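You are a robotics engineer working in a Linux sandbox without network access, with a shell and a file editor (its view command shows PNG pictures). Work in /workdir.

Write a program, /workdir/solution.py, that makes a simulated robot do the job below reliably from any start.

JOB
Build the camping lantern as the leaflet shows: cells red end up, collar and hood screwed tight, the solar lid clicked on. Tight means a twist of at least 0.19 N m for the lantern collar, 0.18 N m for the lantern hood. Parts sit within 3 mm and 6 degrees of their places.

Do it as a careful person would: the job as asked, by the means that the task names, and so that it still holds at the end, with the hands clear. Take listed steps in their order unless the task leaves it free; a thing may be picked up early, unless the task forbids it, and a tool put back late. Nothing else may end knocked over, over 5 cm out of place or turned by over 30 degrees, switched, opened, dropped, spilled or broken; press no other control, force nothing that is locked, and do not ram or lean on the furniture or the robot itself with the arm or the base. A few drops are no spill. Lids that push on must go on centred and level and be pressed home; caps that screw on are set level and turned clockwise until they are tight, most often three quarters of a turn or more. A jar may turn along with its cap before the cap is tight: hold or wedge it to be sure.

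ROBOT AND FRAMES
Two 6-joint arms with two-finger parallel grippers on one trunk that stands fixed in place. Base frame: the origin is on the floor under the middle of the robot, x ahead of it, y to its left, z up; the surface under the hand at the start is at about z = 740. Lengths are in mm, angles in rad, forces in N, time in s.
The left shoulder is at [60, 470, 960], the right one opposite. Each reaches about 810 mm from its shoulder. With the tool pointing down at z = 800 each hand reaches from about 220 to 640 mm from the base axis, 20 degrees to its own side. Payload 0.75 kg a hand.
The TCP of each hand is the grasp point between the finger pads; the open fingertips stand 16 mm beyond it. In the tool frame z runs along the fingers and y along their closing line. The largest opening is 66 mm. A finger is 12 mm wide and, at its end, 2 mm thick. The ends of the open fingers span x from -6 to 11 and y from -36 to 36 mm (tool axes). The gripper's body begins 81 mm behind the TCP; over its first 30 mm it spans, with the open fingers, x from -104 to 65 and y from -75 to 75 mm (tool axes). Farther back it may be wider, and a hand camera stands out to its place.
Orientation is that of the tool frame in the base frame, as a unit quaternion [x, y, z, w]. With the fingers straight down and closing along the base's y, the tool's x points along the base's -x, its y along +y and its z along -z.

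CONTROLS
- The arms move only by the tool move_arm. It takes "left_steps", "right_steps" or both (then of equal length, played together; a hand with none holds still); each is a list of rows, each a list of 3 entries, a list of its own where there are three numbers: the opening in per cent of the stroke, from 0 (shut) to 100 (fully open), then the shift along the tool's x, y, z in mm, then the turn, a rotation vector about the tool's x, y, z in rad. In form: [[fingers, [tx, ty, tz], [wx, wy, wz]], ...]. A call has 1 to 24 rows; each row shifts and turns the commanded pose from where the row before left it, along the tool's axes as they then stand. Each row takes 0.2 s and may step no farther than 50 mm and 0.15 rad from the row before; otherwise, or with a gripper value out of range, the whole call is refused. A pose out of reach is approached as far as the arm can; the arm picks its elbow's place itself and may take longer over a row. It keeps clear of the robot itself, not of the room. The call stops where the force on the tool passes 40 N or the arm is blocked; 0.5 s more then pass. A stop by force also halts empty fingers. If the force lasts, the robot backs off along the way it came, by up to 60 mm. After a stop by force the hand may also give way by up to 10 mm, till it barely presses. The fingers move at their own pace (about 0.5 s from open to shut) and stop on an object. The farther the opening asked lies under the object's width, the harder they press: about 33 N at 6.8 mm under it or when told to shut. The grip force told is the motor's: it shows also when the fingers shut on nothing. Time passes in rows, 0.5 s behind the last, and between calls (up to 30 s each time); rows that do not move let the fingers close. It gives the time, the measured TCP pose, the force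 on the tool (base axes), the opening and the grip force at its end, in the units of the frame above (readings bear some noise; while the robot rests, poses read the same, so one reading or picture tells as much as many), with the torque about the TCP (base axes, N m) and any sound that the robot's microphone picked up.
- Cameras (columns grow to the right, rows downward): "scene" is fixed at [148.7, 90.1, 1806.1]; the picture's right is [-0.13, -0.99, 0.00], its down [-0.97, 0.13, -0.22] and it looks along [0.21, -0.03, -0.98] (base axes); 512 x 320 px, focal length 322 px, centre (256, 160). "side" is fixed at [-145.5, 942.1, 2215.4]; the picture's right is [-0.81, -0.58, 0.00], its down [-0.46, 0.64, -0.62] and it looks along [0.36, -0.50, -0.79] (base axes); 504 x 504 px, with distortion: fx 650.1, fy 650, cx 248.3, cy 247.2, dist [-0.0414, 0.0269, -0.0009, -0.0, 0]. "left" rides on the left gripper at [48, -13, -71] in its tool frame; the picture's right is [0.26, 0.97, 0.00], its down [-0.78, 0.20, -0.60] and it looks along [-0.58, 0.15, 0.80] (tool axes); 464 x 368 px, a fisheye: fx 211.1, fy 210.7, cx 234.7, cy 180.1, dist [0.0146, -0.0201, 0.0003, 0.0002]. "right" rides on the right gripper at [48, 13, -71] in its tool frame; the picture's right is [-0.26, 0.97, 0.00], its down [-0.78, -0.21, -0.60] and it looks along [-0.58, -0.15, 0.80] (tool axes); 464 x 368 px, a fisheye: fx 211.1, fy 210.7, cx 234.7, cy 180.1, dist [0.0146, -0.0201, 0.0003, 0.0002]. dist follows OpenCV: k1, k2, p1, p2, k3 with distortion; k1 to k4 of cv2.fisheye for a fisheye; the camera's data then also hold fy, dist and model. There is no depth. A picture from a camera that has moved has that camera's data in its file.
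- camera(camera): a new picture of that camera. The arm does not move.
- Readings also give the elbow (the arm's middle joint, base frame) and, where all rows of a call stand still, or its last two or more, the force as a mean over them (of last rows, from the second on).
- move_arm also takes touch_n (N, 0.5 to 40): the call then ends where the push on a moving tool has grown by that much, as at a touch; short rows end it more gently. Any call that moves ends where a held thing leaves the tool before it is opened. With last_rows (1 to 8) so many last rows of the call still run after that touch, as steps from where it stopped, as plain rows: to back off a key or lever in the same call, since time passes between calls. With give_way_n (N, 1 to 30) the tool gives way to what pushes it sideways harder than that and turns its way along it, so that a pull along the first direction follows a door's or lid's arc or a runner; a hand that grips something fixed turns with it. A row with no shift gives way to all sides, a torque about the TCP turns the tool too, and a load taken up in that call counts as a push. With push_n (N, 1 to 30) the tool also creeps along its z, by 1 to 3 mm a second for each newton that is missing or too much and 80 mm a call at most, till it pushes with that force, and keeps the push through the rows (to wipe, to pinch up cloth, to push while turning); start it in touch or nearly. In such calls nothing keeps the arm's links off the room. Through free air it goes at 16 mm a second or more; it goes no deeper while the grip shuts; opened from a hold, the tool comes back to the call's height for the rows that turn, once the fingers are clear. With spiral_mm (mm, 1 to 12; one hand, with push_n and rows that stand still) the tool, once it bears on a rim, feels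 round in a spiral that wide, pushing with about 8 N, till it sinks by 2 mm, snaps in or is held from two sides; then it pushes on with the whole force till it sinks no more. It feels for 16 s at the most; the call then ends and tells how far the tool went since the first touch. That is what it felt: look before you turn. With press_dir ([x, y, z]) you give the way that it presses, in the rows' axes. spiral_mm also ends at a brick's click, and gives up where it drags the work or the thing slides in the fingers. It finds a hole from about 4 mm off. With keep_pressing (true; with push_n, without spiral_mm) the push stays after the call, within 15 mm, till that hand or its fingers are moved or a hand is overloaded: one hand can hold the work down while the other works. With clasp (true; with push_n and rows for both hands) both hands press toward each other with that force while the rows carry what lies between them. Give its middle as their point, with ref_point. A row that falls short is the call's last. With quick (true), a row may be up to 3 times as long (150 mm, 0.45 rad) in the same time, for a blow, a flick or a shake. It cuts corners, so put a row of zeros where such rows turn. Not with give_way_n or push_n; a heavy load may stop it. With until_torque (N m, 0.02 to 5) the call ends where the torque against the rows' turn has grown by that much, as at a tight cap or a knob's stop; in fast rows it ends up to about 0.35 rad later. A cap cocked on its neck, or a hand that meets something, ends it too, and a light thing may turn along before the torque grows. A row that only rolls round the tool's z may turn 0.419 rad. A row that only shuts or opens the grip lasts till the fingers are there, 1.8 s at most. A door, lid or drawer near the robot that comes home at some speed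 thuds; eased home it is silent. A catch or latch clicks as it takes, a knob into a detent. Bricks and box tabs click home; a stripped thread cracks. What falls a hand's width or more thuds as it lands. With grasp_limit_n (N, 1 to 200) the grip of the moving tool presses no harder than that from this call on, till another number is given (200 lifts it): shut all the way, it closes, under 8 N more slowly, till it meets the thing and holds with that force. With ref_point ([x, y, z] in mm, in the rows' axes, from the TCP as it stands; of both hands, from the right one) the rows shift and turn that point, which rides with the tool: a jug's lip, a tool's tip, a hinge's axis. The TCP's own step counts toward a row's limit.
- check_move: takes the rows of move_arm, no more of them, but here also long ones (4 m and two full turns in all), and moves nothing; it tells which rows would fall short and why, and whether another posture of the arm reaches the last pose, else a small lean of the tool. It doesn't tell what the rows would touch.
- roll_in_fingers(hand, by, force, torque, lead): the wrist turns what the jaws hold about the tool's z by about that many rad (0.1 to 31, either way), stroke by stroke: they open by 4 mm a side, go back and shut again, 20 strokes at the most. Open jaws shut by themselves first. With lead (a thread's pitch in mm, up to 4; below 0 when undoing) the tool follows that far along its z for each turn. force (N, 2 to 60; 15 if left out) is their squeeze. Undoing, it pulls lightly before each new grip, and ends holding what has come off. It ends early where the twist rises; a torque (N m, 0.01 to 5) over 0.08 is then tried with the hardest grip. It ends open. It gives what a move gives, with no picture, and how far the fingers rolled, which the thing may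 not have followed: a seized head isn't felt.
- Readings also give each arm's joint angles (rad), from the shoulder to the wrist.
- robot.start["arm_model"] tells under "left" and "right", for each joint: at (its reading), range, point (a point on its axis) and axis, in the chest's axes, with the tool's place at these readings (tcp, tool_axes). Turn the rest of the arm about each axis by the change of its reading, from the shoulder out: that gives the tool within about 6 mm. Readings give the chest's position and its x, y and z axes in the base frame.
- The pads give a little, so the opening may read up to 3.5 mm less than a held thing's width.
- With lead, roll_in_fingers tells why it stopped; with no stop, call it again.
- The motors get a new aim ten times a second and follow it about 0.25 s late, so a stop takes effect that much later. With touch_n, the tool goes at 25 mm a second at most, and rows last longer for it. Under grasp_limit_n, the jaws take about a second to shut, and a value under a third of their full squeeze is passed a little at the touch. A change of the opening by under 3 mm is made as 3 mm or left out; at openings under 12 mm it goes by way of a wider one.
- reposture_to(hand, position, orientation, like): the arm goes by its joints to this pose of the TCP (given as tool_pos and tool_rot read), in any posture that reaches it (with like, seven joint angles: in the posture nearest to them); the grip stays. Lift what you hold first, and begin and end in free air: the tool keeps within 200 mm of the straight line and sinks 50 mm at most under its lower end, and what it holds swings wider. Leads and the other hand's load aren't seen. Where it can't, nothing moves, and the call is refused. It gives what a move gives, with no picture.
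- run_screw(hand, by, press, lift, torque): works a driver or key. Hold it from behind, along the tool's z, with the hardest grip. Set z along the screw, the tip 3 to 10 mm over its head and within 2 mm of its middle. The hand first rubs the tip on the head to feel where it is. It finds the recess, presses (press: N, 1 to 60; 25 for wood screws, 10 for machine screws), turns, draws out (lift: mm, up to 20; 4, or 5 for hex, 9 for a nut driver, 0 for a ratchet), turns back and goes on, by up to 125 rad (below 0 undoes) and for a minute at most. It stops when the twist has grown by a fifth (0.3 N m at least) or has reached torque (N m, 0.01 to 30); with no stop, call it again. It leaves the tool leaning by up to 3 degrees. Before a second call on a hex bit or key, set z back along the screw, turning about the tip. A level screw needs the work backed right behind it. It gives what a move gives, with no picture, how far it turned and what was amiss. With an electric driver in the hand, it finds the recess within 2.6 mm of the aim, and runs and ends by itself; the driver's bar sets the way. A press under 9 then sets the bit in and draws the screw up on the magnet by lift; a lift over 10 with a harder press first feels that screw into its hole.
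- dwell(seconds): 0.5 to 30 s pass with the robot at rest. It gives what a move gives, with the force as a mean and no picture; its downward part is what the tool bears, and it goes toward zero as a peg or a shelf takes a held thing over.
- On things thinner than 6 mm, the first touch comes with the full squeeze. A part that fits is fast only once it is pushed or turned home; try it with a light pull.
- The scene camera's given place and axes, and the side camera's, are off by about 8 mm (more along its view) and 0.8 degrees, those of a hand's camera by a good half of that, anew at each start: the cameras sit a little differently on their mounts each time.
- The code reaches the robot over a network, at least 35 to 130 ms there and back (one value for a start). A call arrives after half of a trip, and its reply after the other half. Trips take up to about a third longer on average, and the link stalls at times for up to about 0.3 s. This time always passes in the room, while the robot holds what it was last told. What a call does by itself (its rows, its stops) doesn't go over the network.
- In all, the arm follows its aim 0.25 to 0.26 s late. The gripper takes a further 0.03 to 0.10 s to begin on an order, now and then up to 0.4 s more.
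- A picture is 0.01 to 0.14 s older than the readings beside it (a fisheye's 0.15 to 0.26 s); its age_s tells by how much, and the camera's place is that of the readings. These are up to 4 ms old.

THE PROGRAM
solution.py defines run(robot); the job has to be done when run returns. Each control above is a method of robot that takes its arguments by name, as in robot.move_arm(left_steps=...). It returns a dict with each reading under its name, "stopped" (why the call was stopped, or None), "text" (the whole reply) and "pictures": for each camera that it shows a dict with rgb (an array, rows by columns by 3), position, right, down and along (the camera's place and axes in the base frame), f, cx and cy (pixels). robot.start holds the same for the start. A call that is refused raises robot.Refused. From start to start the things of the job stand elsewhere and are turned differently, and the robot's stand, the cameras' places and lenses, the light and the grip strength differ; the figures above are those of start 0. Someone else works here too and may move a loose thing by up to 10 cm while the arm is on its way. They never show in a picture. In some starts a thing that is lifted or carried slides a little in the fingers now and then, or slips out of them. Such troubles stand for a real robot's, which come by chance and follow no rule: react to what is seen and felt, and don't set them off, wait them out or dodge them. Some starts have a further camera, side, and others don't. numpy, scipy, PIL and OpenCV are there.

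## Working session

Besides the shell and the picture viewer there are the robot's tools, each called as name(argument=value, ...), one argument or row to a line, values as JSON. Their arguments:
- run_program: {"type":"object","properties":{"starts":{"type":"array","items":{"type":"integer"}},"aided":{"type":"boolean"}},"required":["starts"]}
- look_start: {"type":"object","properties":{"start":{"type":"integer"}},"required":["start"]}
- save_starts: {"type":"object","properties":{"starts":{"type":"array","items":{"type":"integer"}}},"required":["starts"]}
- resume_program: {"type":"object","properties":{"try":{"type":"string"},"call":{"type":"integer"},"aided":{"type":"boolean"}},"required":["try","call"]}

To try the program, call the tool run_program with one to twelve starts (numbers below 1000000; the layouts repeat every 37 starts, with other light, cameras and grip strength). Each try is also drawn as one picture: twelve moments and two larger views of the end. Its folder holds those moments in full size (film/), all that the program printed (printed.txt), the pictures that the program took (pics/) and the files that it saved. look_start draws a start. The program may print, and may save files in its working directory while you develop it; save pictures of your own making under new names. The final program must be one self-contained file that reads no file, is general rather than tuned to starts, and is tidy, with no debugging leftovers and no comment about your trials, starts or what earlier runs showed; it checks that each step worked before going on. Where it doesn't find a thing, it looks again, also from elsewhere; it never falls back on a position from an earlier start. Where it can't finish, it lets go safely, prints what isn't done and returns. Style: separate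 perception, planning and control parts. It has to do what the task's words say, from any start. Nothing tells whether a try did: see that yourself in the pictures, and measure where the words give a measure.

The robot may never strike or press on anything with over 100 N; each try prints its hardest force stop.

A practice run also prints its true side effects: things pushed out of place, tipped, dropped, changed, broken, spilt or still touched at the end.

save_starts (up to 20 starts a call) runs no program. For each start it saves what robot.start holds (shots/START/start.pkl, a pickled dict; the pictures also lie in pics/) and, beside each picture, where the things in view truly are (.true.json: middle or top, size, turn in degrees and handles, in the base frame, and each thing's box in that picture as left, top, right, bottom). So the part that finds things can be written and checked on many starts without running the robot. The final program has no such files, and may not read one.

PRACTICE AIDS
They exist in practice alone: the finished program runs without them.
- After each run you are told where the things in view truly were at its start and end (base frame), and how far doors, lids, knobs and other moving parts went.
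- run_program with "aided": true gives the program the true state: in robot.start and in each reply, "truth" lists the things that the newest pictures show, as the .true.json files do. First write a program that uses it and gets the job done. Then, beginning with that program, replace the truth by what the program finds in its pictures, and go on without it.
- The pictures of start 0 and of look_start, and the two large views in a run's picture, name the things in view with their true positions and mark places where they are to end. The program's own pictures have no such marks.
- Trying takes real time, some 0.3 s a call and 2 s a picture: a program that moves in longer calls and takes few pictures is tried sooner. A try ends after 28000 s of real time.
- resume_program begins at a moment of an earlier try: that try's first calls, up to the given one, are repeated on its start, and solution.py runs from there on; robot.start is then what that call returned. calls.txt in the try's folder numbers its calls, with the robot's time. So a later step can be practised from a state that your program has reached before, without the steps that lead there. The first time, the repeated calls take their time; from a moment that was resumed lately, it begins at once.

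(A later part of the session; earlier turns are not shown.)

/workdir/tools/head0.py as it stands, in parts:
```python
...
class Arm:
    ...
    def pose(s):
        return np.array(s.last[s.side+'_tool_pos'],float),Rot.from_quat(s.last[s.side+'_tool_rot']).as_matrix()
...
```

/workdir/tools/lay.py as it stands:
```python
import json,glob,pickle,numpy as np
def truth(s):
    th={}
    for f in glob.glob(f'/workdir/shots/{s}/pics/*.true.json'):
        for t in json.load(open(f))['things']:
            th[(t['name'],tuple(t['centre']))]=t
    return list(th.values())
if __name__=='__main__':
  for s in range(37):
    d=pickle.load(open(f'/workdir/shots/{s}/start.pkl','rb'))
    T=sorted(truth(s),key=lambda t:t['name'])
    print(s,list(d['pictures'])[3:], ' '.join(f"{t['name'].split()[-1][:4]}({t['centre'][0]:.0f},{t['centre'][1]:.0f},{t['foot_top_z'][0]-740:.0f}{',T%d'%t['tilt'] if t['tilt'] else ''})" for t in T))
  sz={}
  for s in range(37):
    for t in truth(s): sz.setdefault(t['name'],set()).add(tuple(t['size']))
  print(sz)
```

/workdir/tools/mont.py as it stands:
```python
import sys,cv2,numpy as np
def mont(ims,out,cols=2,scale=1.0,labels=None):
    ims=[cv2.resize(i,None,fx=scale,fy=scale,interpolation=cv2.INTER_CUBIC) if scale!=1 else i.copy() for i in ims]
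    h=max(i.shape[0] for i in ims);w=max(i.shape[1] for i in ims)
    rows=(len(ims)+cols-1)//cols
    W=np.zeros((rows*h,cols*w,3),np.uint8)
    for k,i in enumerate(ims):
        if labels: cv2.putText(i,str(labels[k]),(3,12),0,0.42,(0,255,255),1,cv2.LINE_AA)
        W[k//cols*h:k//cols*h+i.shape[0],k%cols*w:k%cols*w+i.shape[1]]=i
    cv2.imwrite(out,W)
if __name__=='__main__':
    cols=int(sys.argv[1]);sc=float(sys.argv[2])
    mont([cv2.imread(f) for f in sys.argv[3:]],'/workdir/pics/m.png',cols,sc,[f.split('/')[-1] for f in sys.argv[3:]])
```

View /workdir/pics/m.png

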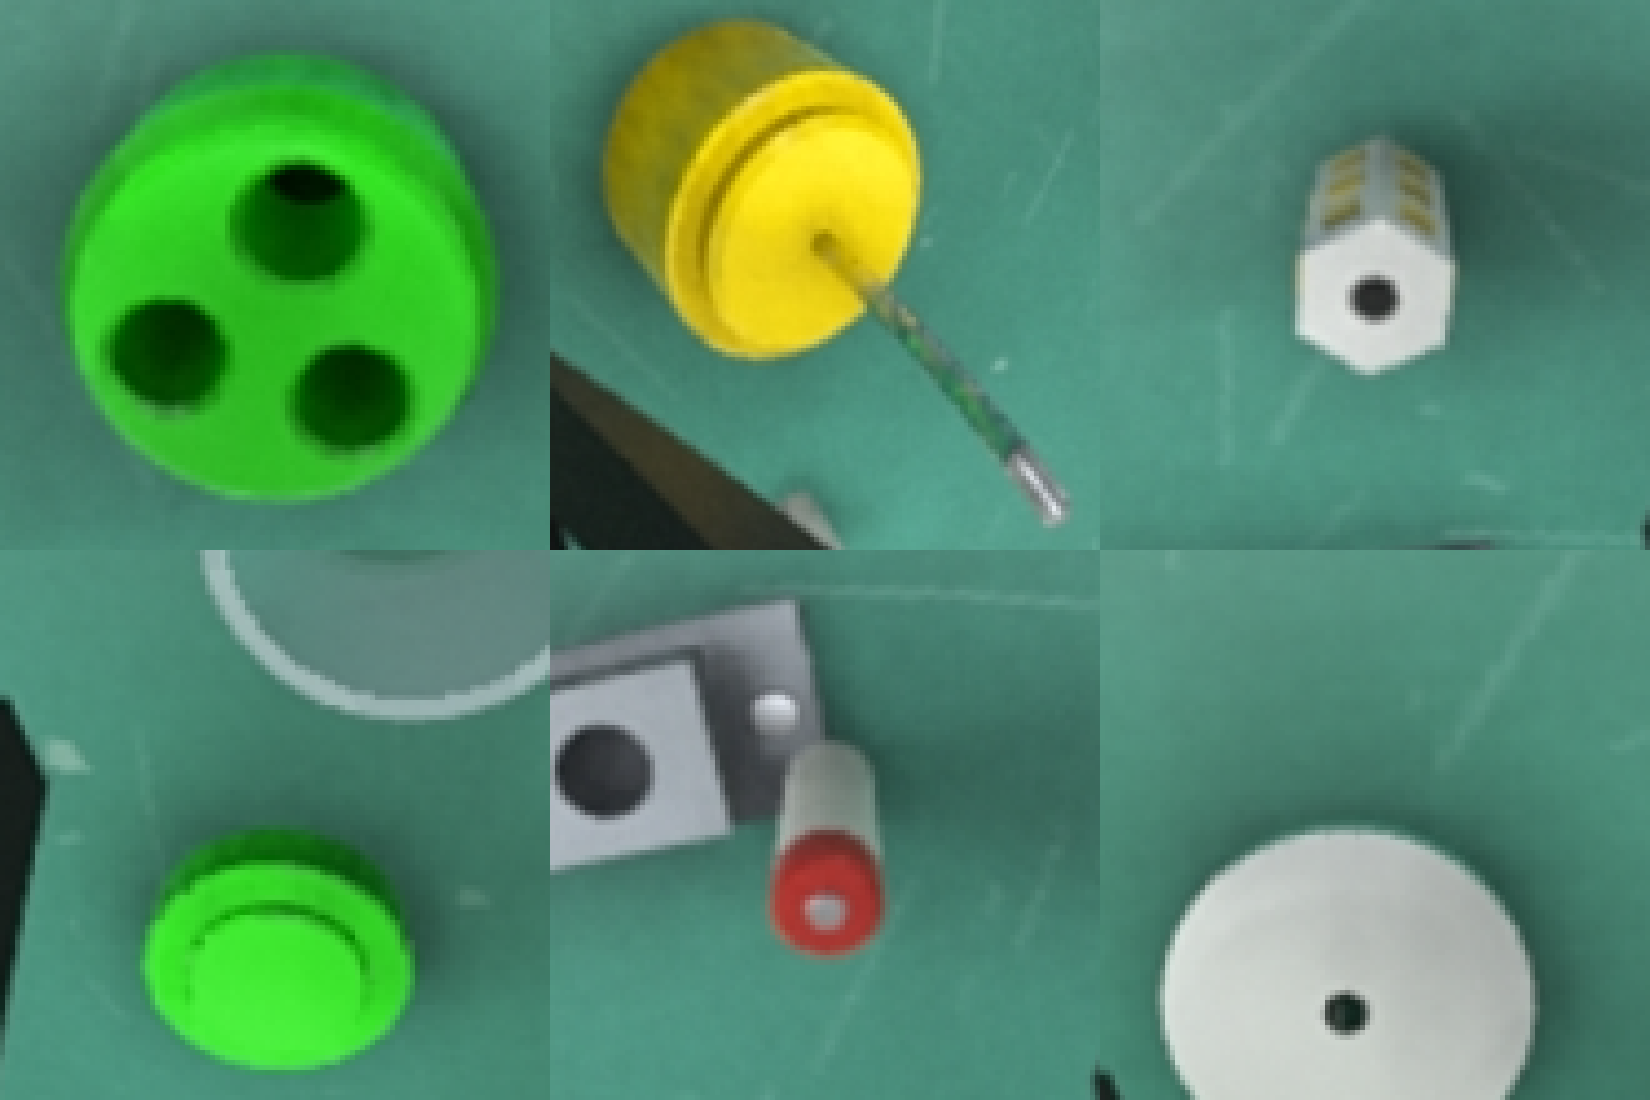

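```bash
cd /workdir && python3 - <<'E'
import sys; sys.path.insert(0,'tools')
from mont import *
import pickle
rows=[]
for s in range(37):
    d=pickle.load(open(f'shots/{s}/start.pkl','rb'))
    for c in ('left','right','scene'):
        p=d['pictures'][c];im=p['rgb'];h=cv2.cvtColor(im,cv2.COLOR_RGB2HSV)
        m=(h[...,0]>68)&(h[...,0]<92)&(h[...,1]>60)&(h[...,2]>50)
        rows.append((s,c,*np.median(im[m],0),*np.median(h[m],0),p['f'],p['cx'],p['cy'],*im.shape[:2]))
    if s<6:
        from scipy.spatial.transform import Rotation as Rot
        R=Rot.from_quat(d['left_tool_rot']).as_matrix();p=d['pictures']['left']
        print(d['left_tool_pos'],d['right_tool_pos'],(R.T@(p['position']-d['left_tool_pos'])).round(1),(R.T@p['along']).round(3),p['dist'],d['arm_model']['left']['point'][1],d['chest position'])
for c in ('left','right','scene'):
    a=np.array([r[2:] for r in rows if r[1]==c]);print(c,a.min(0),a.max(0))
o=sorted([r for r in rows if r[1]!='scene'],key=lambda r:r[7]);o2=sorted(o,key=lambda r:r[6])
sel=o[:3]+o[-3:]+o2[:3]+o2[-3:]
mont([cv2.imread(f'shots/{r[0]}/pics/000_{r[1]}.png') for r in sel],'pics/m.png',4,1,[r[:2] for r in sel])
E
```

```text
[339.1, 244.2, 1050.1] [334.5, -111.4, 1030.7] [ 47.5 -12.5 -70.8] [-0.578  0.153  0.802] [ 0.0146 -0.0201  0.0003  0.0002] [60.0, 470.0, 0.0] [0.1, -0.0, 960.0]
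[322.8, 144.2, 1022.1] [312.3, -166.4, 1069.2] [ 47.4 -12.6 -70.6] [-0.577  0.152  0.803] [ 0.0146 -0.0201  0.0003  0.0002] [60.0, 470.0, 0.0] [-0.1, -0.0, 960.0]
[359.9, 212.1, 1022.8] [337.5, -99.8, 996.4] [ 48.3 -12.9 -70.6] [-0.577  0.155  0.802] [ 0.0146 -0.0201  0.0003  0.0002] [60.0, 470.0, 0.0] [0.2, 0.0, 960.1]
[319.1, 271.2, 1072.9] [345.8, -66.8, 995.9] [ 48.7 -12.7 -70.5] [-0.576  0.152  0.803] [ 0.0146 -0.0201  0.0003  0.0002] [60.0, 470.0, 0.0] [-0.2, 0.0, 959.9]
[333.9, 116.1, 1030.4] [373.3, -186.9, 1003.2] [ 47.8 -12.2 -70.6] [-0.576  0.152  0.803] [ 0.0146 -0.0201  0.0003  0.0002] [60.0, 470.0, 0.0] [0.0, 0.1, 960.0]
[367.6, 198.4, 1023.4] [278.9, -74.2, 1045.0] [ 48.4 -12.4 -70.7] [-0.577  0.153  0.802] [ 0.0146 -0.0201  0.0003  0.0002] [60.0, 470.0, 0.0] [-0.1, -0.1, 960.0]
left [ 55.   98.   81.   76.  101.   98.  211.1 234.7 180.1 368.  464. ] [ 90.  157.  134.   84.  122.  157.  211.1 234.7 180.1 368.  464. ]
right [ 67.  124.  106.   74.   98.  124.  211.1 234.7 180.1 368.  464. ] [ 90.  162.  141.   82.  118.  162.  211.1 234.7 180.1 368.  464. ]
scene [ 66.  123.  104.   77.  102.  123.  252.5 256.  160.  320.  512. ] [ 95.  166.  148.   85.  121.  166.  439.6 256.  160.  320.  512. ]
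```

View /workdir/pics/m.png

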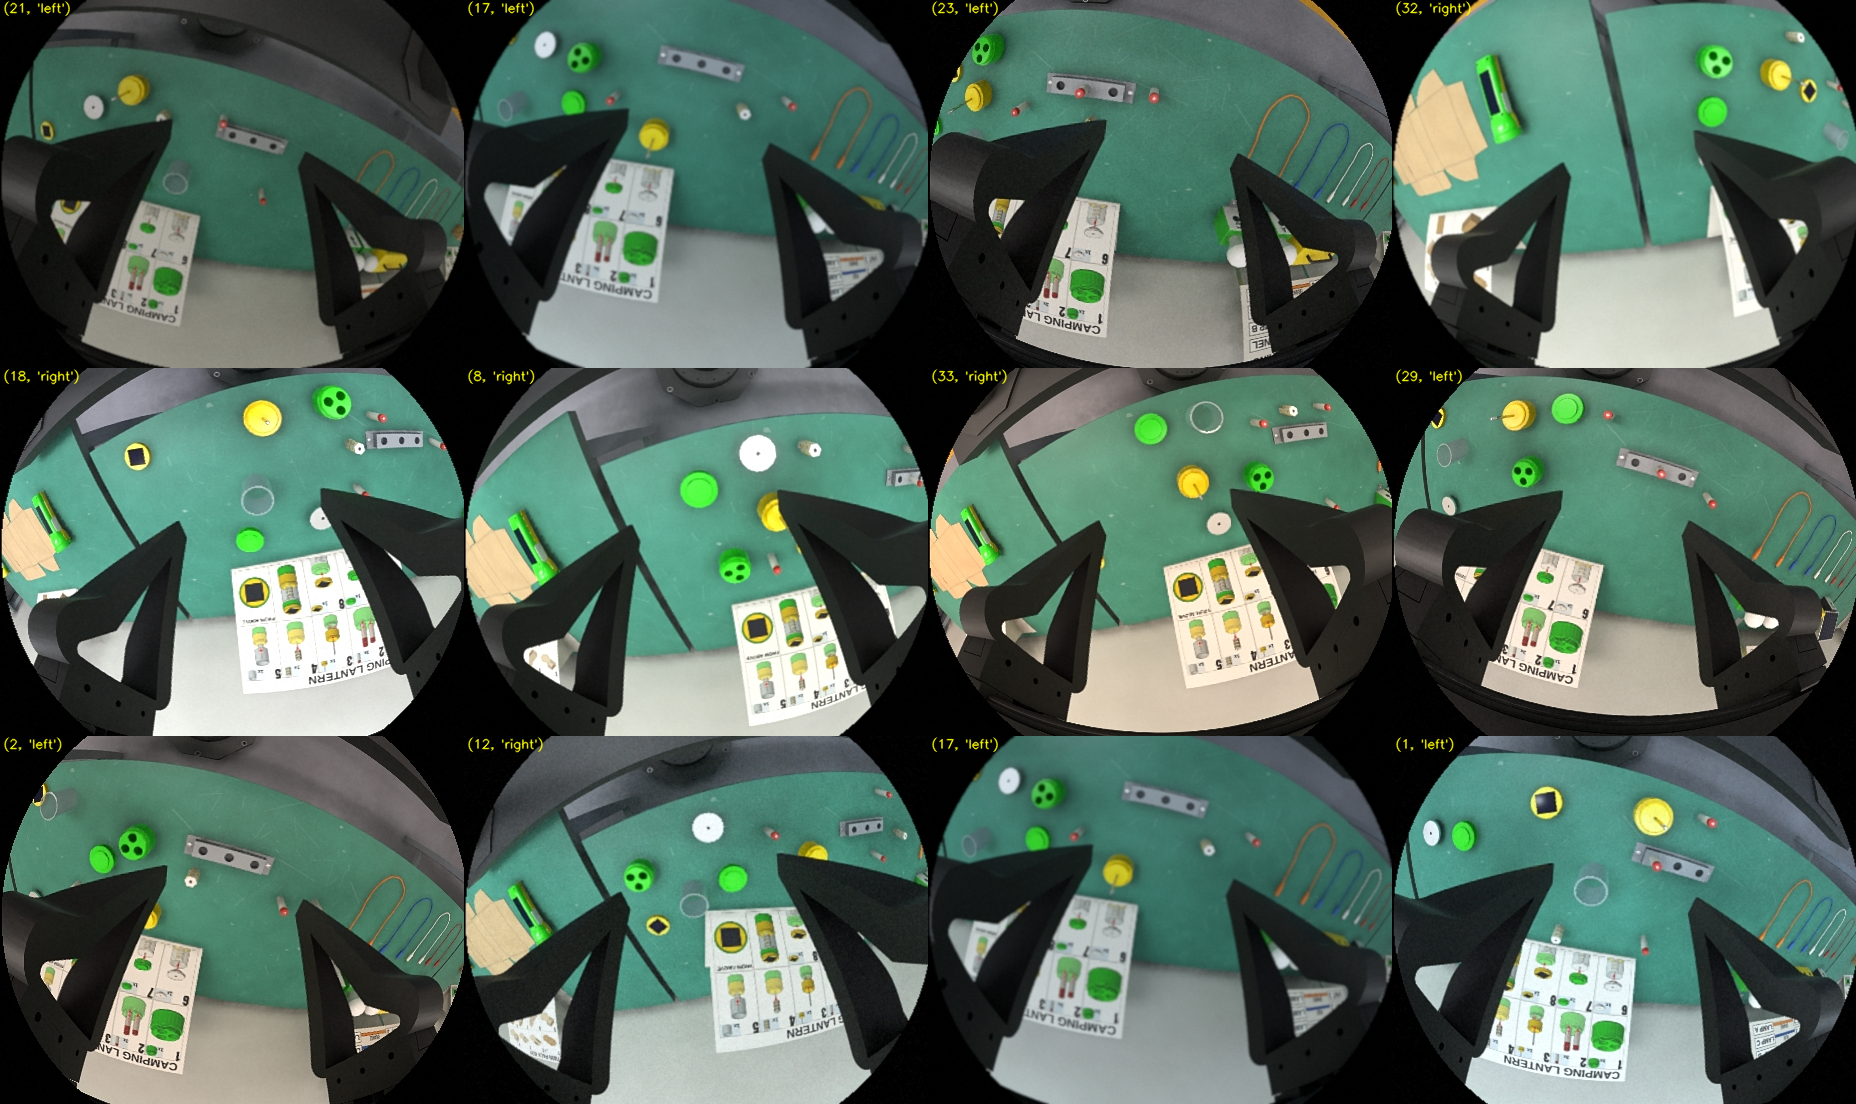

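```bash
cd /workdir && mkdir -p src && cat > src/a_geometry.py <<'E'
"""Builds the camping lantern: three cells, collar, lamp tower, globe, mirror cone, hood and solar lid.

The file has five parts: geometry, perception, planning, control and the job itself.
Lengths are in mm, angles in rad, forces in N and torques in N m.
"""
import itertools

import cv2
import numpy as np
from scipy.optimize import least_squares
from scipy.spatial.transform import Rotation

# ======================================================================================
# Geometry
# ======================================================================================

TABLE = 740.0
UP = np.array([0.0, 0.0, 1.0])
DEG = np.pi / 180
SIDES = ("left", "right")
JOINTS = [0, 1, 3, 4, 5, 6]


def norm(v):
    return np.linalg.norm(v, axis=-1)


def unit(v):
    v = np.asarray(v, float)
    return v / np.maximum(norm(v), 1e-12)[..., None]


def wrap(angle, period=2 * np.pi):
    return (angle + period / 2) % period - period / 2


def ramp(x, zero, one):
    return np.clip((x - zero) / (one - zero), 0, 1)


def heading(angle):
    return np.stack([np.cos(angle), np.sin(angle), np.zeros_like(angle, float)], -1)


def rot(w):
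    """The matrix of a rotation vector."""
    return cv2.Rodrigues(np.asarray(w, float))[0]


def rotvec(R):
    return Rotation.from_matrix(R).as_rotvec()


def swing(a, b):
    """The shortest rotation vector that takes direction a to direction b."""
    axis = np.cross(a, b)
    return unit(axis) * np.arctan2(norm(axis), np.dot(a, b))


class Pose:
    """A rigid transform."""

    def __init__(self, p=(0, 0, 0), R=None):
        self.p = np.array(p, float)
        self.R = np.eye(3) if R is None else R

    def __matmul__(self, other):
        return Pose(self.R @ other.p + self.p, self.R @ other.R)

    def __call__(self, points):
        return np.asarray(points, float) @ self.R.T + self.p

    @property
    def axis(self):
        return self.R[:, 2]

    def inv(self):
        return Pose(-self.R.T @ self.p, self.R.T)

    def shifted(self, by):
        return Pose(self.p + by, self.R)

    def nudged(self, twist):
        """Shifted by twist[:3] and turned about its origin by twist[3:], both in the outer axes."""
        return Pose(self.p + twist[:3], rot(twist[3:]) @ self.R)

    def turned(self, w, about):
        return Pose(about + rot(w) @ (self.p - about), rot(w) @ self.R)

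    def twist_to(self, other):
        return np.r_[other.p - self.p, rotvec(other.R @ self.R.T)]


class Chain:
    """The nominal kinematics of one arm."""

    def __init__(self, start, side):
        model = start["arm_model"][side]
        chest = np.array(start["chest position"], float)
        self.at = np.array(model["at"])[JOINTS]
        self.range = np.array(model["range"])[JOINTS]
        self.points = np.array(model["point"])[JOINTS] + chest
        self.axes = unit(np.array(model["axis"])[JOINTS])
        self.tool = Pose(model["tcp"] + chest, Rotation.from_matrix(np.array(model["tool_axes"]).T).as_matrix())
        self.shoulder = self.points[1]
        self.wrist = self.tool.inv()(self.points[4])
        self.span = norm(self.points[2] - self.points[1]) + norm(self.points[4] - self.points[2])

    def links(self, q):
        """The tool's pose, and a point and the direction of each joint's axis."""
        link, points, axes = Pose(), [], []
        for point, axis, angle in zip(self.points, self.axes, q - self.at):
            points.append(link(point))
            axes.append(link.R @ axis)
            turn = rot(axis * angle)
            link = link @ Pose(point - turn @ point, turn)
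        return link @ self.tool, np.array(points), np.array(axes)

    def forward(self, q):
        return self.links(q)[0]

    def jacobian(self, q):
        tool, points, axes = self.links(q)
        return tool, np.vstack([np.cross(axes, tool.p - points).T, axes.T])

    def inverse(self, pose, q):
        """Joint angles near q that give the pose, or None."""
        q = np.array(q, float)
        for _ in range(40):
            tool, J = self.jacobian(q)
            step = np.linalg.lstsq(J, tool.twist_to(pose), rcond=None)[0]
            size = np.abs(step).max()
            q += step * min(1, 0.3 / max(size, 1e-9))
            if size < 1e-4:
                return q
        return None

    def stretch(self, pose):
        """How far the wrist is from the shoulder."""
        return norm(pose(self.wrist) - self.shoulder)
E
cat > tools/v0.py <<'E'
import sys; sys.path.insert(0,'/workdir/src'); sys.path.insert(0,'/workdir/tools')
from a_geometry import *
import pickle
from mont import mont
MAT=np.array([80.,145,122])
def tint(rgb,name):
    r,g,b=rgb[...,0]+4,rgb[...,1]+4,rgb[...,2]+4
    if name=='green': return ramp(b/g,0.72,0.5)*ramp(r/g,0.8,0.65)*ramp(g,30,50)
    if name=='yellow': return ramp(b/r,0.85,0.6)*ramp(r/g,0.7,0.9)*ramp(r/g,1.6,1.4)*ramp(g,50,75)
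    if name=='red': return ramp(r/g,1.05,1.4)*ramp(b/g,0.55,0.75)*ramp(r,55,85)
    if name=='pale': return ramp(r/g,0.64,0.8)*ramp(r/g,1.4,1.15)*ramp(b/g,0.6,0.75)*ramp(g,55,85)
    if name=='white': return ramp(r/g,0.68,0.85)*ramp(b/g,0.6,0.75)*ramp(r,130,190)
    if name=='dark': return ramp(np.maximum(g,r),85,50)
    if name=='mat': return ramp(r/g,0.78,0.68)*ramp(b/g,0.62,0.72)*ramp(g,45,65)
class View:
    def __init__(s,pic):
        rgb=pic['rgb'].astype(np.float32);s.raw=pic['rgb']
        m=tint(rgb[::2,::2],'mat')>0.9
        s.rgb=rgb*(MAT/np.median(rgb[::2,::2][m],0)).astype(np.float32) if m.sum()>500 else rgb
        s.f=np.array([pic['f'],pic.get('fy',pic['f'])]);s.c=np.array([pic['cx'],pic['cy']]);s.dist=pic.get('dist');s.model=pic.get('model')
        s.pose=Pose(pic['position'],Rotation.from_matrix(np.array([pic['right'],pic['down'],pic['along']]).T).as_matrix())
    def pix(s,X):
        r=np.maximum(np.hypot(X[...,0],X[...,1]),1e-9);t=np.arctan2(r,X[...,2]);k=s.dist;t2=t*t
        d=t*(1+t2*(k[0]+t2*(k[1]+t2*(k[2]+t2*k[3]))))
        return X[...,:2]*(d/r)[...,None]*s.f+s.c
    def project(s,P): return s.pix(s.pose.inv()(P))
    def dirs(s,uv):
        x=(np.asarray(uv,float)-s.c)/s.f;d=np.maximum(norm(x),1e-9);t=d.copy();k=s.dist
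        for i in range(6):
            t2=t*t;t=d/(1+t2*(k[0]+t2*(k[1]+t2*(k[2]+t2*k[3]))))
        return np.concatenate([x*(np.sin(t)/d)[...,None],np.cos(t)[...,None]],-1)
    def sample(s,uv,img=None):
        return cv2.remap(s.rgb if img is None else img,uv[...,0].astype(np.float32),uv[...,1].astype(np.float32),cv2.INTER_LINEAR)
def outline(prof,c,n=48):
    """silhouette samples: (vertex/segment id, angle, frac), P,T,inward,colour"""
    out=[]
    a=np.arange(n)*2*np.pi/n;e=heading(a)
    segs=[(np.array(prof[i][:2],float),np.array(prof[i+1][:2],float),prof[i][2]) for i in range(len(prof)-1)]
    def face(k,P,e):
        d=unit(segs[k][1]-segs[k][0]);return ((e*d[1]-UP*d[0])*unit(c-P)).sum(-1),e*d[0]+UP*d[1]
    for i in range(1,len(prof)-1):
        r,z=prof[i][:2];P=e*r+UP*z
        f0,d0=face(i-1,P,e);f1,d1=face(i,P,e)
        u=segs[i-1][1]-segs[i-1][0];v=segs[i][1]-segs[i][0];cvx=u[0]*v[1]-u[1]*v[0]>1e-6
        for j in range(n):
            T=np.cross(UP,e[j])
            if f1[j]>0 and (f0[j]<=0 and cvx or f0[j]>0 and segs[i][2]!=segs[i-1][2]): out.append((i,a[j],0,P[j],T,d1[j],segs[i][2]))
            elif f0[j]>0 and f1[j]<=0 and cvx: out.append((i,a[j],0,P[j],T,-d0[j],segs[i-1][2]))
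    rc=np.hypot(*c[:2]);ac=np.arctan2(c[1],c[0])
    for i,(A,B,col) in enumerate(segs):
        d=B-A
        if d[1]<=0.5: continue
        x=(A[0]+(c[2]-A[1])*d[0]/d[1])/rc
        if abs(x)>=1: continue
        m=max(1,int(d[1]/4))
        for sg in (1,-1):
            an=ac+sg*np.arccos(x);ee=heading(an)
            for t in (np.arange(m)+.5)/m:
                r,z=A+d*t;out.append((i,an,t,ee*r+UP*z,ee*d[0]+UP*d[1],-ee,col))
    return [o for o in out if o[6]]
def seek(v,uv,nr,col,w):
    t=np.arange(-w-3,w+3.01,.5);C=v.sample(uv[:,None]+nr[:,None]*t[None,:,None]);m=tint(C,col)
    cs=np.cumsum(np.pad(m,((0,0),(1,0))),1);k=np.arange(6,len(t)-6)
    sc=((cs[:,k]-cs[:,k-4])-(cs[:,k+5]-cs[:,k+1]))/4
    b=np.argmax(sc-0.2*(t[k]/w)**2,1);i=np.arange(len(uv));s=sc[i,b];d=t[k][b]
    tt=np.arange(-2.5,2.51,.25)
    for it in range(2):
        C=v.sample(uv[:,None]+nr[:,None]*(d[:,None]+tt)[...,None]);dark=tint(C[:,-3:].mean(1),'dark')
        C=(C/255)**GAMMA
        ci=C[:,:4].mean(1);co=C[:,-4:].mean(1);dd=ci-co
        al=np.clip(((C-co[:,None])*dd[:,None]).sum(-1)/(dd*dd).sum(-1)[:,None].clip(1e-6),-.2,1.2)[:,3:-3]
        d=d+np.clip((al-.5).sum(1)*.25,-1,1)
    return d,(s>0.45)&(dark<.5)
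GAMMA=1.0
E
cat > tools/cal0.py <<'E'
from v0 import *
import v0
from lay import truth
DIM=dict(fr=29,fh=30,nr=26,cr=29,ch=32,sr=24,sh=36,hr=29,hh=14,br=20,lr=26.5,lh=9,mr=26,mh=16,er=7,eh=38,et=49,tr=9.6)
def shapes(D):
    return {'foot':[(0,0,'green'),(D['fr'],0,'green'),(D['fr'],D['fh'],'green'),(D['nr'],D['fh'],'green'),(D['nr'],40,'green'),(0,40,None)],
    'collar':[(0,0,'yellow'),(D['cr'],0,'yellow'),(D['cr'],D['ch'],'yellow'),(D['sr'],D['ch'],'yellow'),(D['sr'],D['sh'],'yellow'),(0,D['sh'],None)],
    'hood':[(0,0,'green'),(D['hr'],0,'green'),(D['hr'],D['hh'],'green'),(D['br'],D['hh'],'green'),(D['br'],18,'green'),(0,18,None)],
    'lid':[(0,0,'yellow'),(D['lr'],0,'yellow'),(D['lr'],D['lh'],'yellow'),(0,D['lh'],None)],
    'cone':[(0,D['mh'],'pale'),(D['mr'],D['mh'],'pale'),(D['mr'],18,'pale'),(0,18,None)],
    'cell':[(0,0,'pale'),(D['er'],0,'pale'),(D['er'],D['eh'],'red'),(D['er'],D['et'],'red'),(0,D['et'],None)],
    }
def load(run,s):
    L=pickle.load(open(f'/workdir/runs/{run}/log.pkl','rb'))
    T=[(t['name'].split()[-1],np.array([*t['centre'][:2],t['foot_top_z'][0]])) for t in truth(s)]
    return L,[t for t in T if t[0] in shapes(DIM)]
COL={'foot':('green',25),'collar':('yellow',22),'hood':('green',10),'lid':('yellow',6),'cone':('white',18),'cell':('red',45)}
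def coarse(v,T):
    B={}
    for c in ('green','yellow','white','red'):
        n,l,st,ce=cv2.connectedComponentsWithStats((tint(v.rgb,c)>.5).astype(np.uint8))
        k=[i for i in range(1,n) if 10<st[i,4]<9000];B[c]=(v.dirs(ce[k]) if k else np.zeros((0,3)),st[k,2:4].max(1) if k else np.zeros(0))
    X=np.array([v.pose.inv()(p+UP*COL[k][1]) for k,p in T]);d=unit(X)
    cand=[]
    for (k,p),x in zip(T,X):
        b,sz=B[COL[k][0]];e=(15 if k=='cell' else 58)*211/norm(x);cand.append(b[(sz>e*.7)&(sz<e*1.5)&(b@unit(x)>np.cos(.2))])
    best=(0,None)
    for i in range(len(T)):
        for b in cand[i]:
            R=rot(swing(d[i],b))
            for tol in (.07,.04,.03):
                pr=[(j,cand[j][np.argmax(cand[j]@(R@d[j]))]) for j in range(len(T)) if len(cand[j])]
                pr=[(j,b) for j,b in pr if norm(b-R@d[j])<tol]
                if len(pr)<2: break
                R=Rotation.align_vectors([b for j,b in pr],[d[j] for j,b in pr])[0].as_matrix()
            if len(pr)>best[0]: best=(len(pr),pr)
    if best[0]<3: return []
    pr=best[1];P=np.array([T[j][1]+UP*COL[T[j][0]][1] for j,b in pr]);b=np.array([b for j,b in pr])
    r=least_squares(lambda x:np.r_[(unit(v.pose.nudged(x).inv()(P))-b).ravel()/.01,x[:3]/8,x[3:]/.1],np.zeros(6))
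    v.pose=v.pose.nudged(r.x);return [j for j,b in pr]
def measure(v,T,ids,D,w):
    S=shapes(D);M=[]
    for j in ids:
        k,p=T[j];O=outline(S[k],v.pose.p-p,24 if k=='cell' else 48)
        P=np.array([o[3] for o in O])+p;uv=v.project(P);t=unit(v.project(P+.01*unit(np.array([o[4] for o in O])))-uv)
        n=np.c_[t[:,1],-t[:,0]];n*=-np.sign(((v.project(P+.05*np.array([o[5] for o in O]))-uv)*n).sum(1))[:,None]
        hull=cv2.convexHull(uv.astype(np.float32))
        on=np.array([cv2.pointPolygonTest(hull,tuple(map(float,u)),True)<.3 for u in uv])|(k=='cell')
        cols=np.array([o[6] for o in O])
        for c in set(cols):
            i=np.where((cols==c)&on)[0]
            if not len(i): continue
            d,ok=seek(v,uv[i],n[i],c,w)
            for ii,dd in zip(i[ok],d[ok]): M.append((j,*O[ii][:3],*(uv[ii]+n[ii]*dd),*n[ii],*(P[ii]-p)))
    return np.array(M)
def fitcam(v,T,ids,D,ws=(5,3,2)):
    for w in ws:
        M=measure(v,T,ids,D,w)
        if len(M)<30: return None
        P=M[:,8:11]+np.array([T[int(j)][1] for j in M[:,0]])
        f=lambda x:((v.pix(v.pose.nudged(x).inv()(P))-M[:,4:6])*M[:,6:8]).sum(1)
        r=least_squares(f,np.zeros(6),loss='cauchy',f_scale=w/6,x_scale=[1,1,1,.005,.005,.005]);v.pose=v.pose.nudged(r.x)
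    v.M=M;v.res=r.fun;v.H=r.jac.T@r.jac;return M
if __name__=='__main__':
    L,T=load('005_start37',0);V=[]
    for tag,side,pic,o,pc,Rc in L:
        if tag=='f': continue
        v=View(pic);v.nom=v.pose;v.side=side;v.o=o;v.ids=coarse(v,T)
        if v.ids and fitcam(v,T,v.ids,DIM) is not None:
            V.append(v);tw=v.nom.twist_to(v.pose)
            if len(V)%5==0: print(side,len(v.ids),len(v.M),np.median(abs(v.res)).round(2),tw[:3].round(1),np.degrees(tw[3:]).round(1))
    print(len(V));pickle.dump((V,T),open('/workdir/v37.pkl','wb'))
E
cd tools && time python3 cal0.py
```

```text
left 6 321 0.25 [-2.7  2.6  2.1] [-1.3  1.7  2.3]
left 5 283 0.22 [-1.3  7.   1. ] [-1.9  1.1  1.9]
left 5 266 0.28 [-1.6 -0.7  3.4] [-1.2  1.9  2.8]
left 6 317 0.21 [-3.7  5.1  1. ] [-2.1  0.9  2.9]
left 5 259 0.25 [0.7 7.3 2.1] [-1.5  2.6  2.2]
left 3 150 0.24 [3.8 5.  2.9] [-2.2  2.7  3.1]
left 6 289 0.29 [-2.7  4.2  0.5] [-1.9  1.6  2. ]
left 6 339 0.32 [-3.3  5.4  1.6] [-1.8  1.5  3.6]
left 4 240 0.38 [-2.3  6.7  1.8] [-1.1  1.6  3.9]
left 5 273 0.34 [-3.2  6.1  2.3] [-1.3  1.4  4.2]
right 7 411 0.3 [ 3.2 -3.2 -1.1] [0.3 2.8 2.2]
right 4 161 0.29 [ 2.2 -4.2 -4.3] [0.4 2.2 2.1]
right 5 255 0.31 [ 2.1 -3.6 -1.7] [0.3 2.6 2. ]
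right 7 411 0.34 [ 9.6 -4.1 -1.4] [-0.6  3.8  2.4]
right 4 185 0.2 [ 4.9 -4.3 -3.9] [-0.9  1.9  2.1]
right 4 229 0.26 [14.2 -8.8 -7.3] [-0.8  2.3  2.4]
right 3 160 0.22 [ 0.9 -1.6 -5.6] [-1.9  0.6  1.9]
right 4 252 0.28 [ 7.8 -3.3  1.8] [-1.5  1.6  2.3]
right 6 288 0.3 [ 9.1  1.7 -1.1] [0.1 0.9 2.6]
99
real	0m7.789s
user	0m7.290s
sys	0m0.781s
```

```bash
cd /workdir/tools && cat > cal1.py <<'E'
from cal0 import *
import scipy.sparse as sp
def pts(M,T,D,pos):
    S=shapes(D);P=np.zeros((len(M),3))
    for j,(k,p) in enumerate(T):
        m=M[:,0]==j;pr=np.array([q[:2] for q in S[k]],float);i=M[m,1].astype(int)
        rz=pr[i]+(pr[i+1]-pr[i])*M[m,3:4];P[m]=heading(M[m,2])*rz[:,:1]+UP*rz[:,1:]+np.r_[pos[j],p[2]]
    return P
def ba(V,T,T0,D,fix=()):
    keys=[k for k in D if k not in ('br','tr')+fix];nk=len(keys);nt=len(T);ng=nk+2*nt+4
    M=np.vstack([v.M for v in V]);vi=np.concatenate([[i]*len(v.M) for i,v in enumerate(V)])
    p0=np.array([p[:2] for k,p in T0]);p1=np.array([p[:2] for k,p in T])
    def f(x):
        DD=dict(D,**{k:D[k]+x[i] for i,k in enumerate(keys)});pos=p1+x[nk:nk+2*nt].reshape(-1,2)
        P=pts(M,T,DD,pos);ps=[v.pose.nudged(x[ng+6*i:ng+6*i+6]) for i,v in enumerate(V)]
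        X=np.einsum('nij,ni->nj',np.array([p.R for p in ps])[vi],P-np.array([p.p for p in ps])[vi])
        uv=(V[0].pix(X)-V[0].c)*(1+x[ng-4]/100)+V[0].c+x[ng-3:ng-1]
        return np.r_[((uv-M[:,4:6])*M[:,6:8]).sum(1)+x[ng-1],(pos-p0).ravel()*.5,x[:nk]*.1]
    x=np.zeros(ng+6*len(V))
    for it in range(6):
        r=f(x);J=np.zeros((len(r),ng));
        for i in range(ng):
            d=np.zeros(len(x));d[i]=1e-4;J[:,i]=(f(x+d)-r)/1e-4
        Jv=[]
        for k in range(6):
            d=np.zeros(len(x));d[ng+k::6]=1e-6;Jv.append((f(x+d)-r)[:len(M)]/1e-6)
        Js=sp.csr_matrix((np.array(Jv).T.ravel(),(np.repeat(np.arange(len(M)),6),(vi[:,None]*6+np.arange(6)).ravel())),shape=(len(r),6*len(V)))
        J=sp.hstack([sp.csr_matrix(J),Js]).tocsr();w=1/(1+(r/.25)**2);w[len(M):]=1
        x-=np.linalg.solve((J.T@sp.diags(w)@J).toarray(),J.T@(w*r))
    D=dict(D,**{k:round(float(D[k]+x[i]),2) for i,k in enumerate(keys)})
    T=[(k,p+np.r_[x[nk+2*j:nk+2*j+2],0]) for j,(k,p) in enumerate(T)]
    for i,v in enumerate(V): v.pose=v.pose.nudged(x[ng+6*i:ng+6*i+6])
    print(D,'f%,cx,cy,bias',x[ng-4:ng].round(2),'med',[np.median(abs(r[:len(M)][M[:,0]==j])).round(2).item() for j in range(nt)])
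    return T,D
if __name__=='__main__':
  for g in (1.0,2.2):
    v0.GAMMA=g
    V,T0=pickle.load(open('/workdir/v37.pkl','rb'));T=T0;D=DIM
    for it in range(3):
        for v in V: v.M=measure(v,T,v.ids,D,3)
        T,D=ba(V,T,T0,D)
    pickle.dump((V,T,D),open(f'/workdir/v37_{g}.pkl','wb'))
E
time python3 cal1.py
```

```text
{'fr': 28.82, 'fh': 30.9, 'nr': 25.37, 'cr': 29.3, 'ch': 30.52, 'sr': 22.3, 'sh': 36.95, 'hr': 29.08, 'hh': 13.67, 'br': 20, 'lr': 26.34, 'lh': 9.53, 'mr': 27.27, 'mh': 15.6, 'er': 7.18, 'eh': 39.68, 'et': 47.91, 'tr': 9.6} f%,cx,cy,bias [ 0.12  0.77  1.1  -0.18] med [0.18, 0.17, 0.2, 0.17, 0.11, 0.14, 0.11, 0.26]
{'fr': 28.83, 'fh': 30.95, 'nr': 25.26, 'cr': 29.34, 'ch': 30.39, 'sr': 22.53, 'sh': 36.86, 'hr': 29.05, 'hh': 13.65, 'br': 20, 'lr': 26.27, 'lh': 9.51, 'mr': 27.2, 'mh': 15.42, 'er': 7.18, 'eh': 39.66, 'et': 47.59, 'tr': 9.6} f%,cx,cy,bias [ 0.09  1.01  1.03 -0.22] med [0.18, 0.19, 0.22, 0.19, 0.12, 0.13, 0.12, 0.28]
{'fr': 28.84, 'fh': 30.94, 'nr': 25.2, 'cr': 29.33, 'ch': 30.3, 'sr': 22.71, 'sh': 36.69, 'hr': 29.06, 'hh': 13.62, 'br': 20, 'lr': 26.24, 'lh': 9.53, 'mr': 27.21, 'mh': 15.46, 'er': 7.18, 'eh': 39.65, 'et': 47.44, 'tr': 9.6} f%,cx,cy,bias [ 0.09  0.89  1.02 -0.22] med [0.17, 0.2, 0.23, 0.2, 0.12, 0.13, 0.12, 0.28]
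{'fr': 28.84, 'fh': 29.97, 'nr': 25.34, 'cr': 29.05, 'ch': 30.22, 'sr': 22.19, 'sh': 36.42, 'hr': 28.82, 'hh': 14.18, 'br': 20, 'lr': 25.83, 'lh': 11.35, 'mr': 26.88, 'mh': 17.09, 'er': 6.84, 'eh': 38.92, 'et': 47.82, 'tr': 9.6} f%,cx,cy,bias [ 0.21  1.1   1.11 -0.12] med [0.24, 0.2, 0.24, 0.2, 0.09, 0.16, 0.14, 0.32]
{'fr': 28.87, 'fh': 30.0, 'nr': 25.27, 'cr': 29.12, 'ch': 30.02, 'sr': 22.68, 'sh': 36.11, 'hr': 28.85, 'hh': 14.21, 'br': 20, 'lr': 25.75, 'lh': 11.64, 'mr': 26.88, 'mh': 16.98, 'er': 6.82, 'eh': 38.93, 'et': 47.45, 'tr': 9.6} f%,cx,cy,bias [ 0.22  1.22  1.09 -0.17] med [0.25, 0.23, 0.26, 0.22, 0.1, 0.16, 0.15, 0.38]
{'fr': 28.87, 'fh': 30.04, 'nr': 25.25, 'cr': 29.13, 'ch': 29.95, 'sr': 22.97, 'sh': 35.9, 'hr': 28.83, 'hh': 14.24, 'br': 20, 'lr': 25.71, 'lh': 11.69, 'mr': 26.89, 'mh': 16.99, 'er': 6.82, 'eh': 38.95, 'et': 47.34, 'tr': 9.6} f%,cx,cy,bias [ 0.22  1.2   1.08 -0.18] med [0.25, 0.23, 0.27, 0.22, 0.1, 0.16, 0.15, 0.39]
real	0m21.655s
user	0m20.960s
sys	0m0.848s
```

```bash
cd /workdir/tools && cat > cal2.py <<'E'
from cal0 import *
V,T,D=pickle.load(open('/workdir/v37_1.0.pkl','rb'))
st=pickle.load(open('/workdir/shots/0/start.pkl','rb'))
def grav(ch,q):
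    tool,P,A=ch.links(q)
    com=[(1,(P[1]+P[2])/2,.8),(2,P[2]*.6+P[4]*.4,.35),(3,P[2]*.15+P[4]*.85,.4),(4,P[5]*.5+P[4]*.5,.15),(5,tool([-10,0,-100]),.6)]
    return np.array([sum(np.cross(c-P[j],-UP*9.81*m)@A[j] for k,c,m in com if k>=j) for j in range(6)])/1000
for side in SIDES:
    ch=Chain(st,side);W=[v for v in V if v.side==side]
    for v in W:
        v.t=Pose(v.o[side+'_tool_pos'],Rotation.from_quat(v.o[side+'_tool_rot']).as_matrix());v.q=np.array(v.o[side+'_joint angles'])[JOINTS]
        v.g=grav(ch,v.q);v.f0=ch.forward(v.q)
        fitcam(v,T,v.ids,D,(2,2));C=np.linalg.inv(v.H)*1.0+np.diag([.3,.3,.3,.001,.001,.001])**2;v.Wt=np.linalg.cholesky(np.linalg.inv(C)).T
    mount=W[0].t.inv()@W[0].nom
    print(side,'mount',mount.p.round(2),rotvec(mount.R),np.std([(v.t.inv()@v.nom).p for v in W],0))
    for name,act in [('mount',range(6)),('+off',range(12)),('+grav',range(18)),('+backlash',range(24)),('+base',list(range(18))+list(range(24,30))),('all',range(30))]:
        act=list(act)
        def err(y):
            x=np.zeros(30);x[act]=y
            return np.array([((Pose([60,470*(1 if side=='left' else -1),900]).nudged(x[24:30])@Pose([-60,-470*(1 if side=='left' else -1),-900]))@ch.forward(v.q+x[6:12]+x[12:18]*v.g+x[18:24]*np.tanh(v.g/.1))@v.f0.inv()@v.t@mount.nudged(x[:6])).twist_to(v.pose) for v in W])
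        sg=np.r_[[5]*3,[.01]*3,[.03]*6,[.02]*6,[.01]*6,[3]*3,[.01]*3][act]
        r=least_squares(lambda y:np.r_[np.concatenate([v.Wt@e for v,e in zip(W,err(y))]),y/sg],np.zeros(len(act)),x_scale=sg,loss='soft_l1')
        e=err(r.x);x=np.zeros(30);x[act]=r.x
        print(name,'cost %.0f'%r.cost,np.median(abs(e[:,:3]),0).round(2),np.degrees(np.median(abs(e[:,3:]),0)).round(2))
        if name in('+off','+grav','all'): print('    mount',x[:3].round(1),np.degrees(x[3:6]).round(2),'off',np.degrees(x[6:12]).round(2),'deg/Nm',np.degrees(x[12:18]).round(2),'bl',np.degrees(x[18:24]).round(2),x[24:27].round(1),np.degrees(x[27:]).round(2))
E
time python3 cal2.py
python3 - <<'E'
from cal0 import *
V,T,D=pickle.load(open('/workdir/v37_1.0.pkl','rb'))
ims=[]
for j,(k,p) in enumerate(T):
    if k=='cell' and j!=3: continue
    c=sorted([v for v in V if (v.M[:,0]==j).sum()>25],key=lambda v:norm(v.pose.p-p))
    for v in c[:3]:
        uv=v.project(p+UP*18);h=int(45*211/norm(v.pose.p-p-UP*18));s=300/(2*h)
        A=np.array([[s,0,150-s*uv[0]],[0,s,150-s*uv[1]]]);im=cv2.warpAffine(v.raw[...,::-1],A,(300,300),flags=cv2.INTER_CUBIC)
        for o in outline(shapes(D)[k],v.pose.p-p):
            cv2.circle(im,tuple((A@np.r_[v.project(o[3]+p),1]).round().astype(int).tolist()),1,(255,0,255),-1)
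        ims.append(im)
mont(ims,'/workdir/pics/m.png',6)
E
```

```text
left mount [ 48.15 -13.22 -70.62] [-0.54374685 -0.41890113  1.26534935] [0.33394422 0.23357843 0.1797184 ]
mount cost 1622 [2.05 1.06 1.33] [0.5  0.61 0.75]
+off cost 128 [0.79 0.57 0.7 ] [0.09 0.15 0.09]
    mount [ 2.9 -0.7 -3.7] [-0.16  0.14 -0.13] off [-1.18 -0.2   0.54  2.64 -0.25  0.89] deg/Nm [0. 0. 0. 0. 0. 0.] bl [0. 0. 0. 0. 0. 0.] [0. 0. 0.] [0. 0. 0.]
+grav cost 109 [0.84 0.54 0.73] [0.09 0.16 0.08]
    mount [ 2.6 -0.7 -3.1] [-0.16  0.24 -0.1 ] off [-1.18 -0.64  1.06  2.65 -0.3   0.91] deg/Nm [ 0.    0.05 -0.12 -0.56 -0.05  0.04] bl [0. 0. 0. 0. 0. 0.] [0. 0. 0.] [0. 0. 0.]
+backlash cost 108 [0.81 0.54 0.74] [0.09 0.16 0.08]
+base cost 73 [0.61 0.37 0.6 ] [0.07 0.12 0.08]
all cost 72 [0.6  0.37 0.6 ] [0.08 0.12 0.08]
    mount [ 3.  -0.7 -1.3] [-0.17  0.13 -0.08] off [-0.82  0.07  0.8   2.7  -0.42  1.17] deg/Nm [-0.    0.   -0.09 -0.46  0.06 -0.  ] bl [-0.    0.01  0.08  0.06  0.03 -0.02] [0.9 2.3 2.8] [-0.02 -0.27  0.08]
right mount [ 47.17  13.12 -70.26] [-0.44616876 -0.58299736  1.7599005 ] [0.41248554 0.45214866 0.26596635]
mount cost 1274 [2.36 2.2  1.76] [0.42 0.6  0.25]
+off cost 303 [1.75 1.44 1.51] [0.18 0.33 0.07]
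    mount [-1.9 -1.5  4.6] [-0.59 -0.14 -0.23] off [-0.86  0.49 -0.39  0.66  1.88 -3.01] deg/Nm [0. 0. 0. 0. 0. 0.] bl [0. 0. 0. 0. 0. 0.] [0. 0. 0.] [0. 0. 0.]
+grav cost 234 [1.37 1.62 1.18] [0.19 0.3  0.08]
    mount [-0.4 -1.1  2.8] [-0.43 -0.35 -0.22] off [-0.95  1.86 -0.7   0.84  2.25 -3.18] deg/Nm [-0.   -0.11 -0.11 -1.12 -0.22 -0.2 ] bl [0. 0. 0. 0. 0. 0.] [0. 0. 0.] [0. 0. 0.]
+backlash cost 232 [1.33 1.58 1.16] [0.19 0.29 0.08]
+base cost 72 [0.59 0.39 0.48] [0.07 0.14 0.05]
all cost 71 [0.61 0.38 0.47] [0.07 0.15 0.05]
    mount [-0.9  1.   6.3] [-0.21 -0.4  -0.2 ] off [-0.21 -0.38  1.09  0.88  1.99 -2.58] deg/Nm [-0.    0.01 -0.14  0.22  0.03  0.02] bl [ 0.   -0.04  0.1  -0.02  0.05  0.04] [10.9 -1.7  1.6] [ 0.12  0.24 -0.02]
real	0m33.517s
user	0m35.110s
sys	0m0.108s
```

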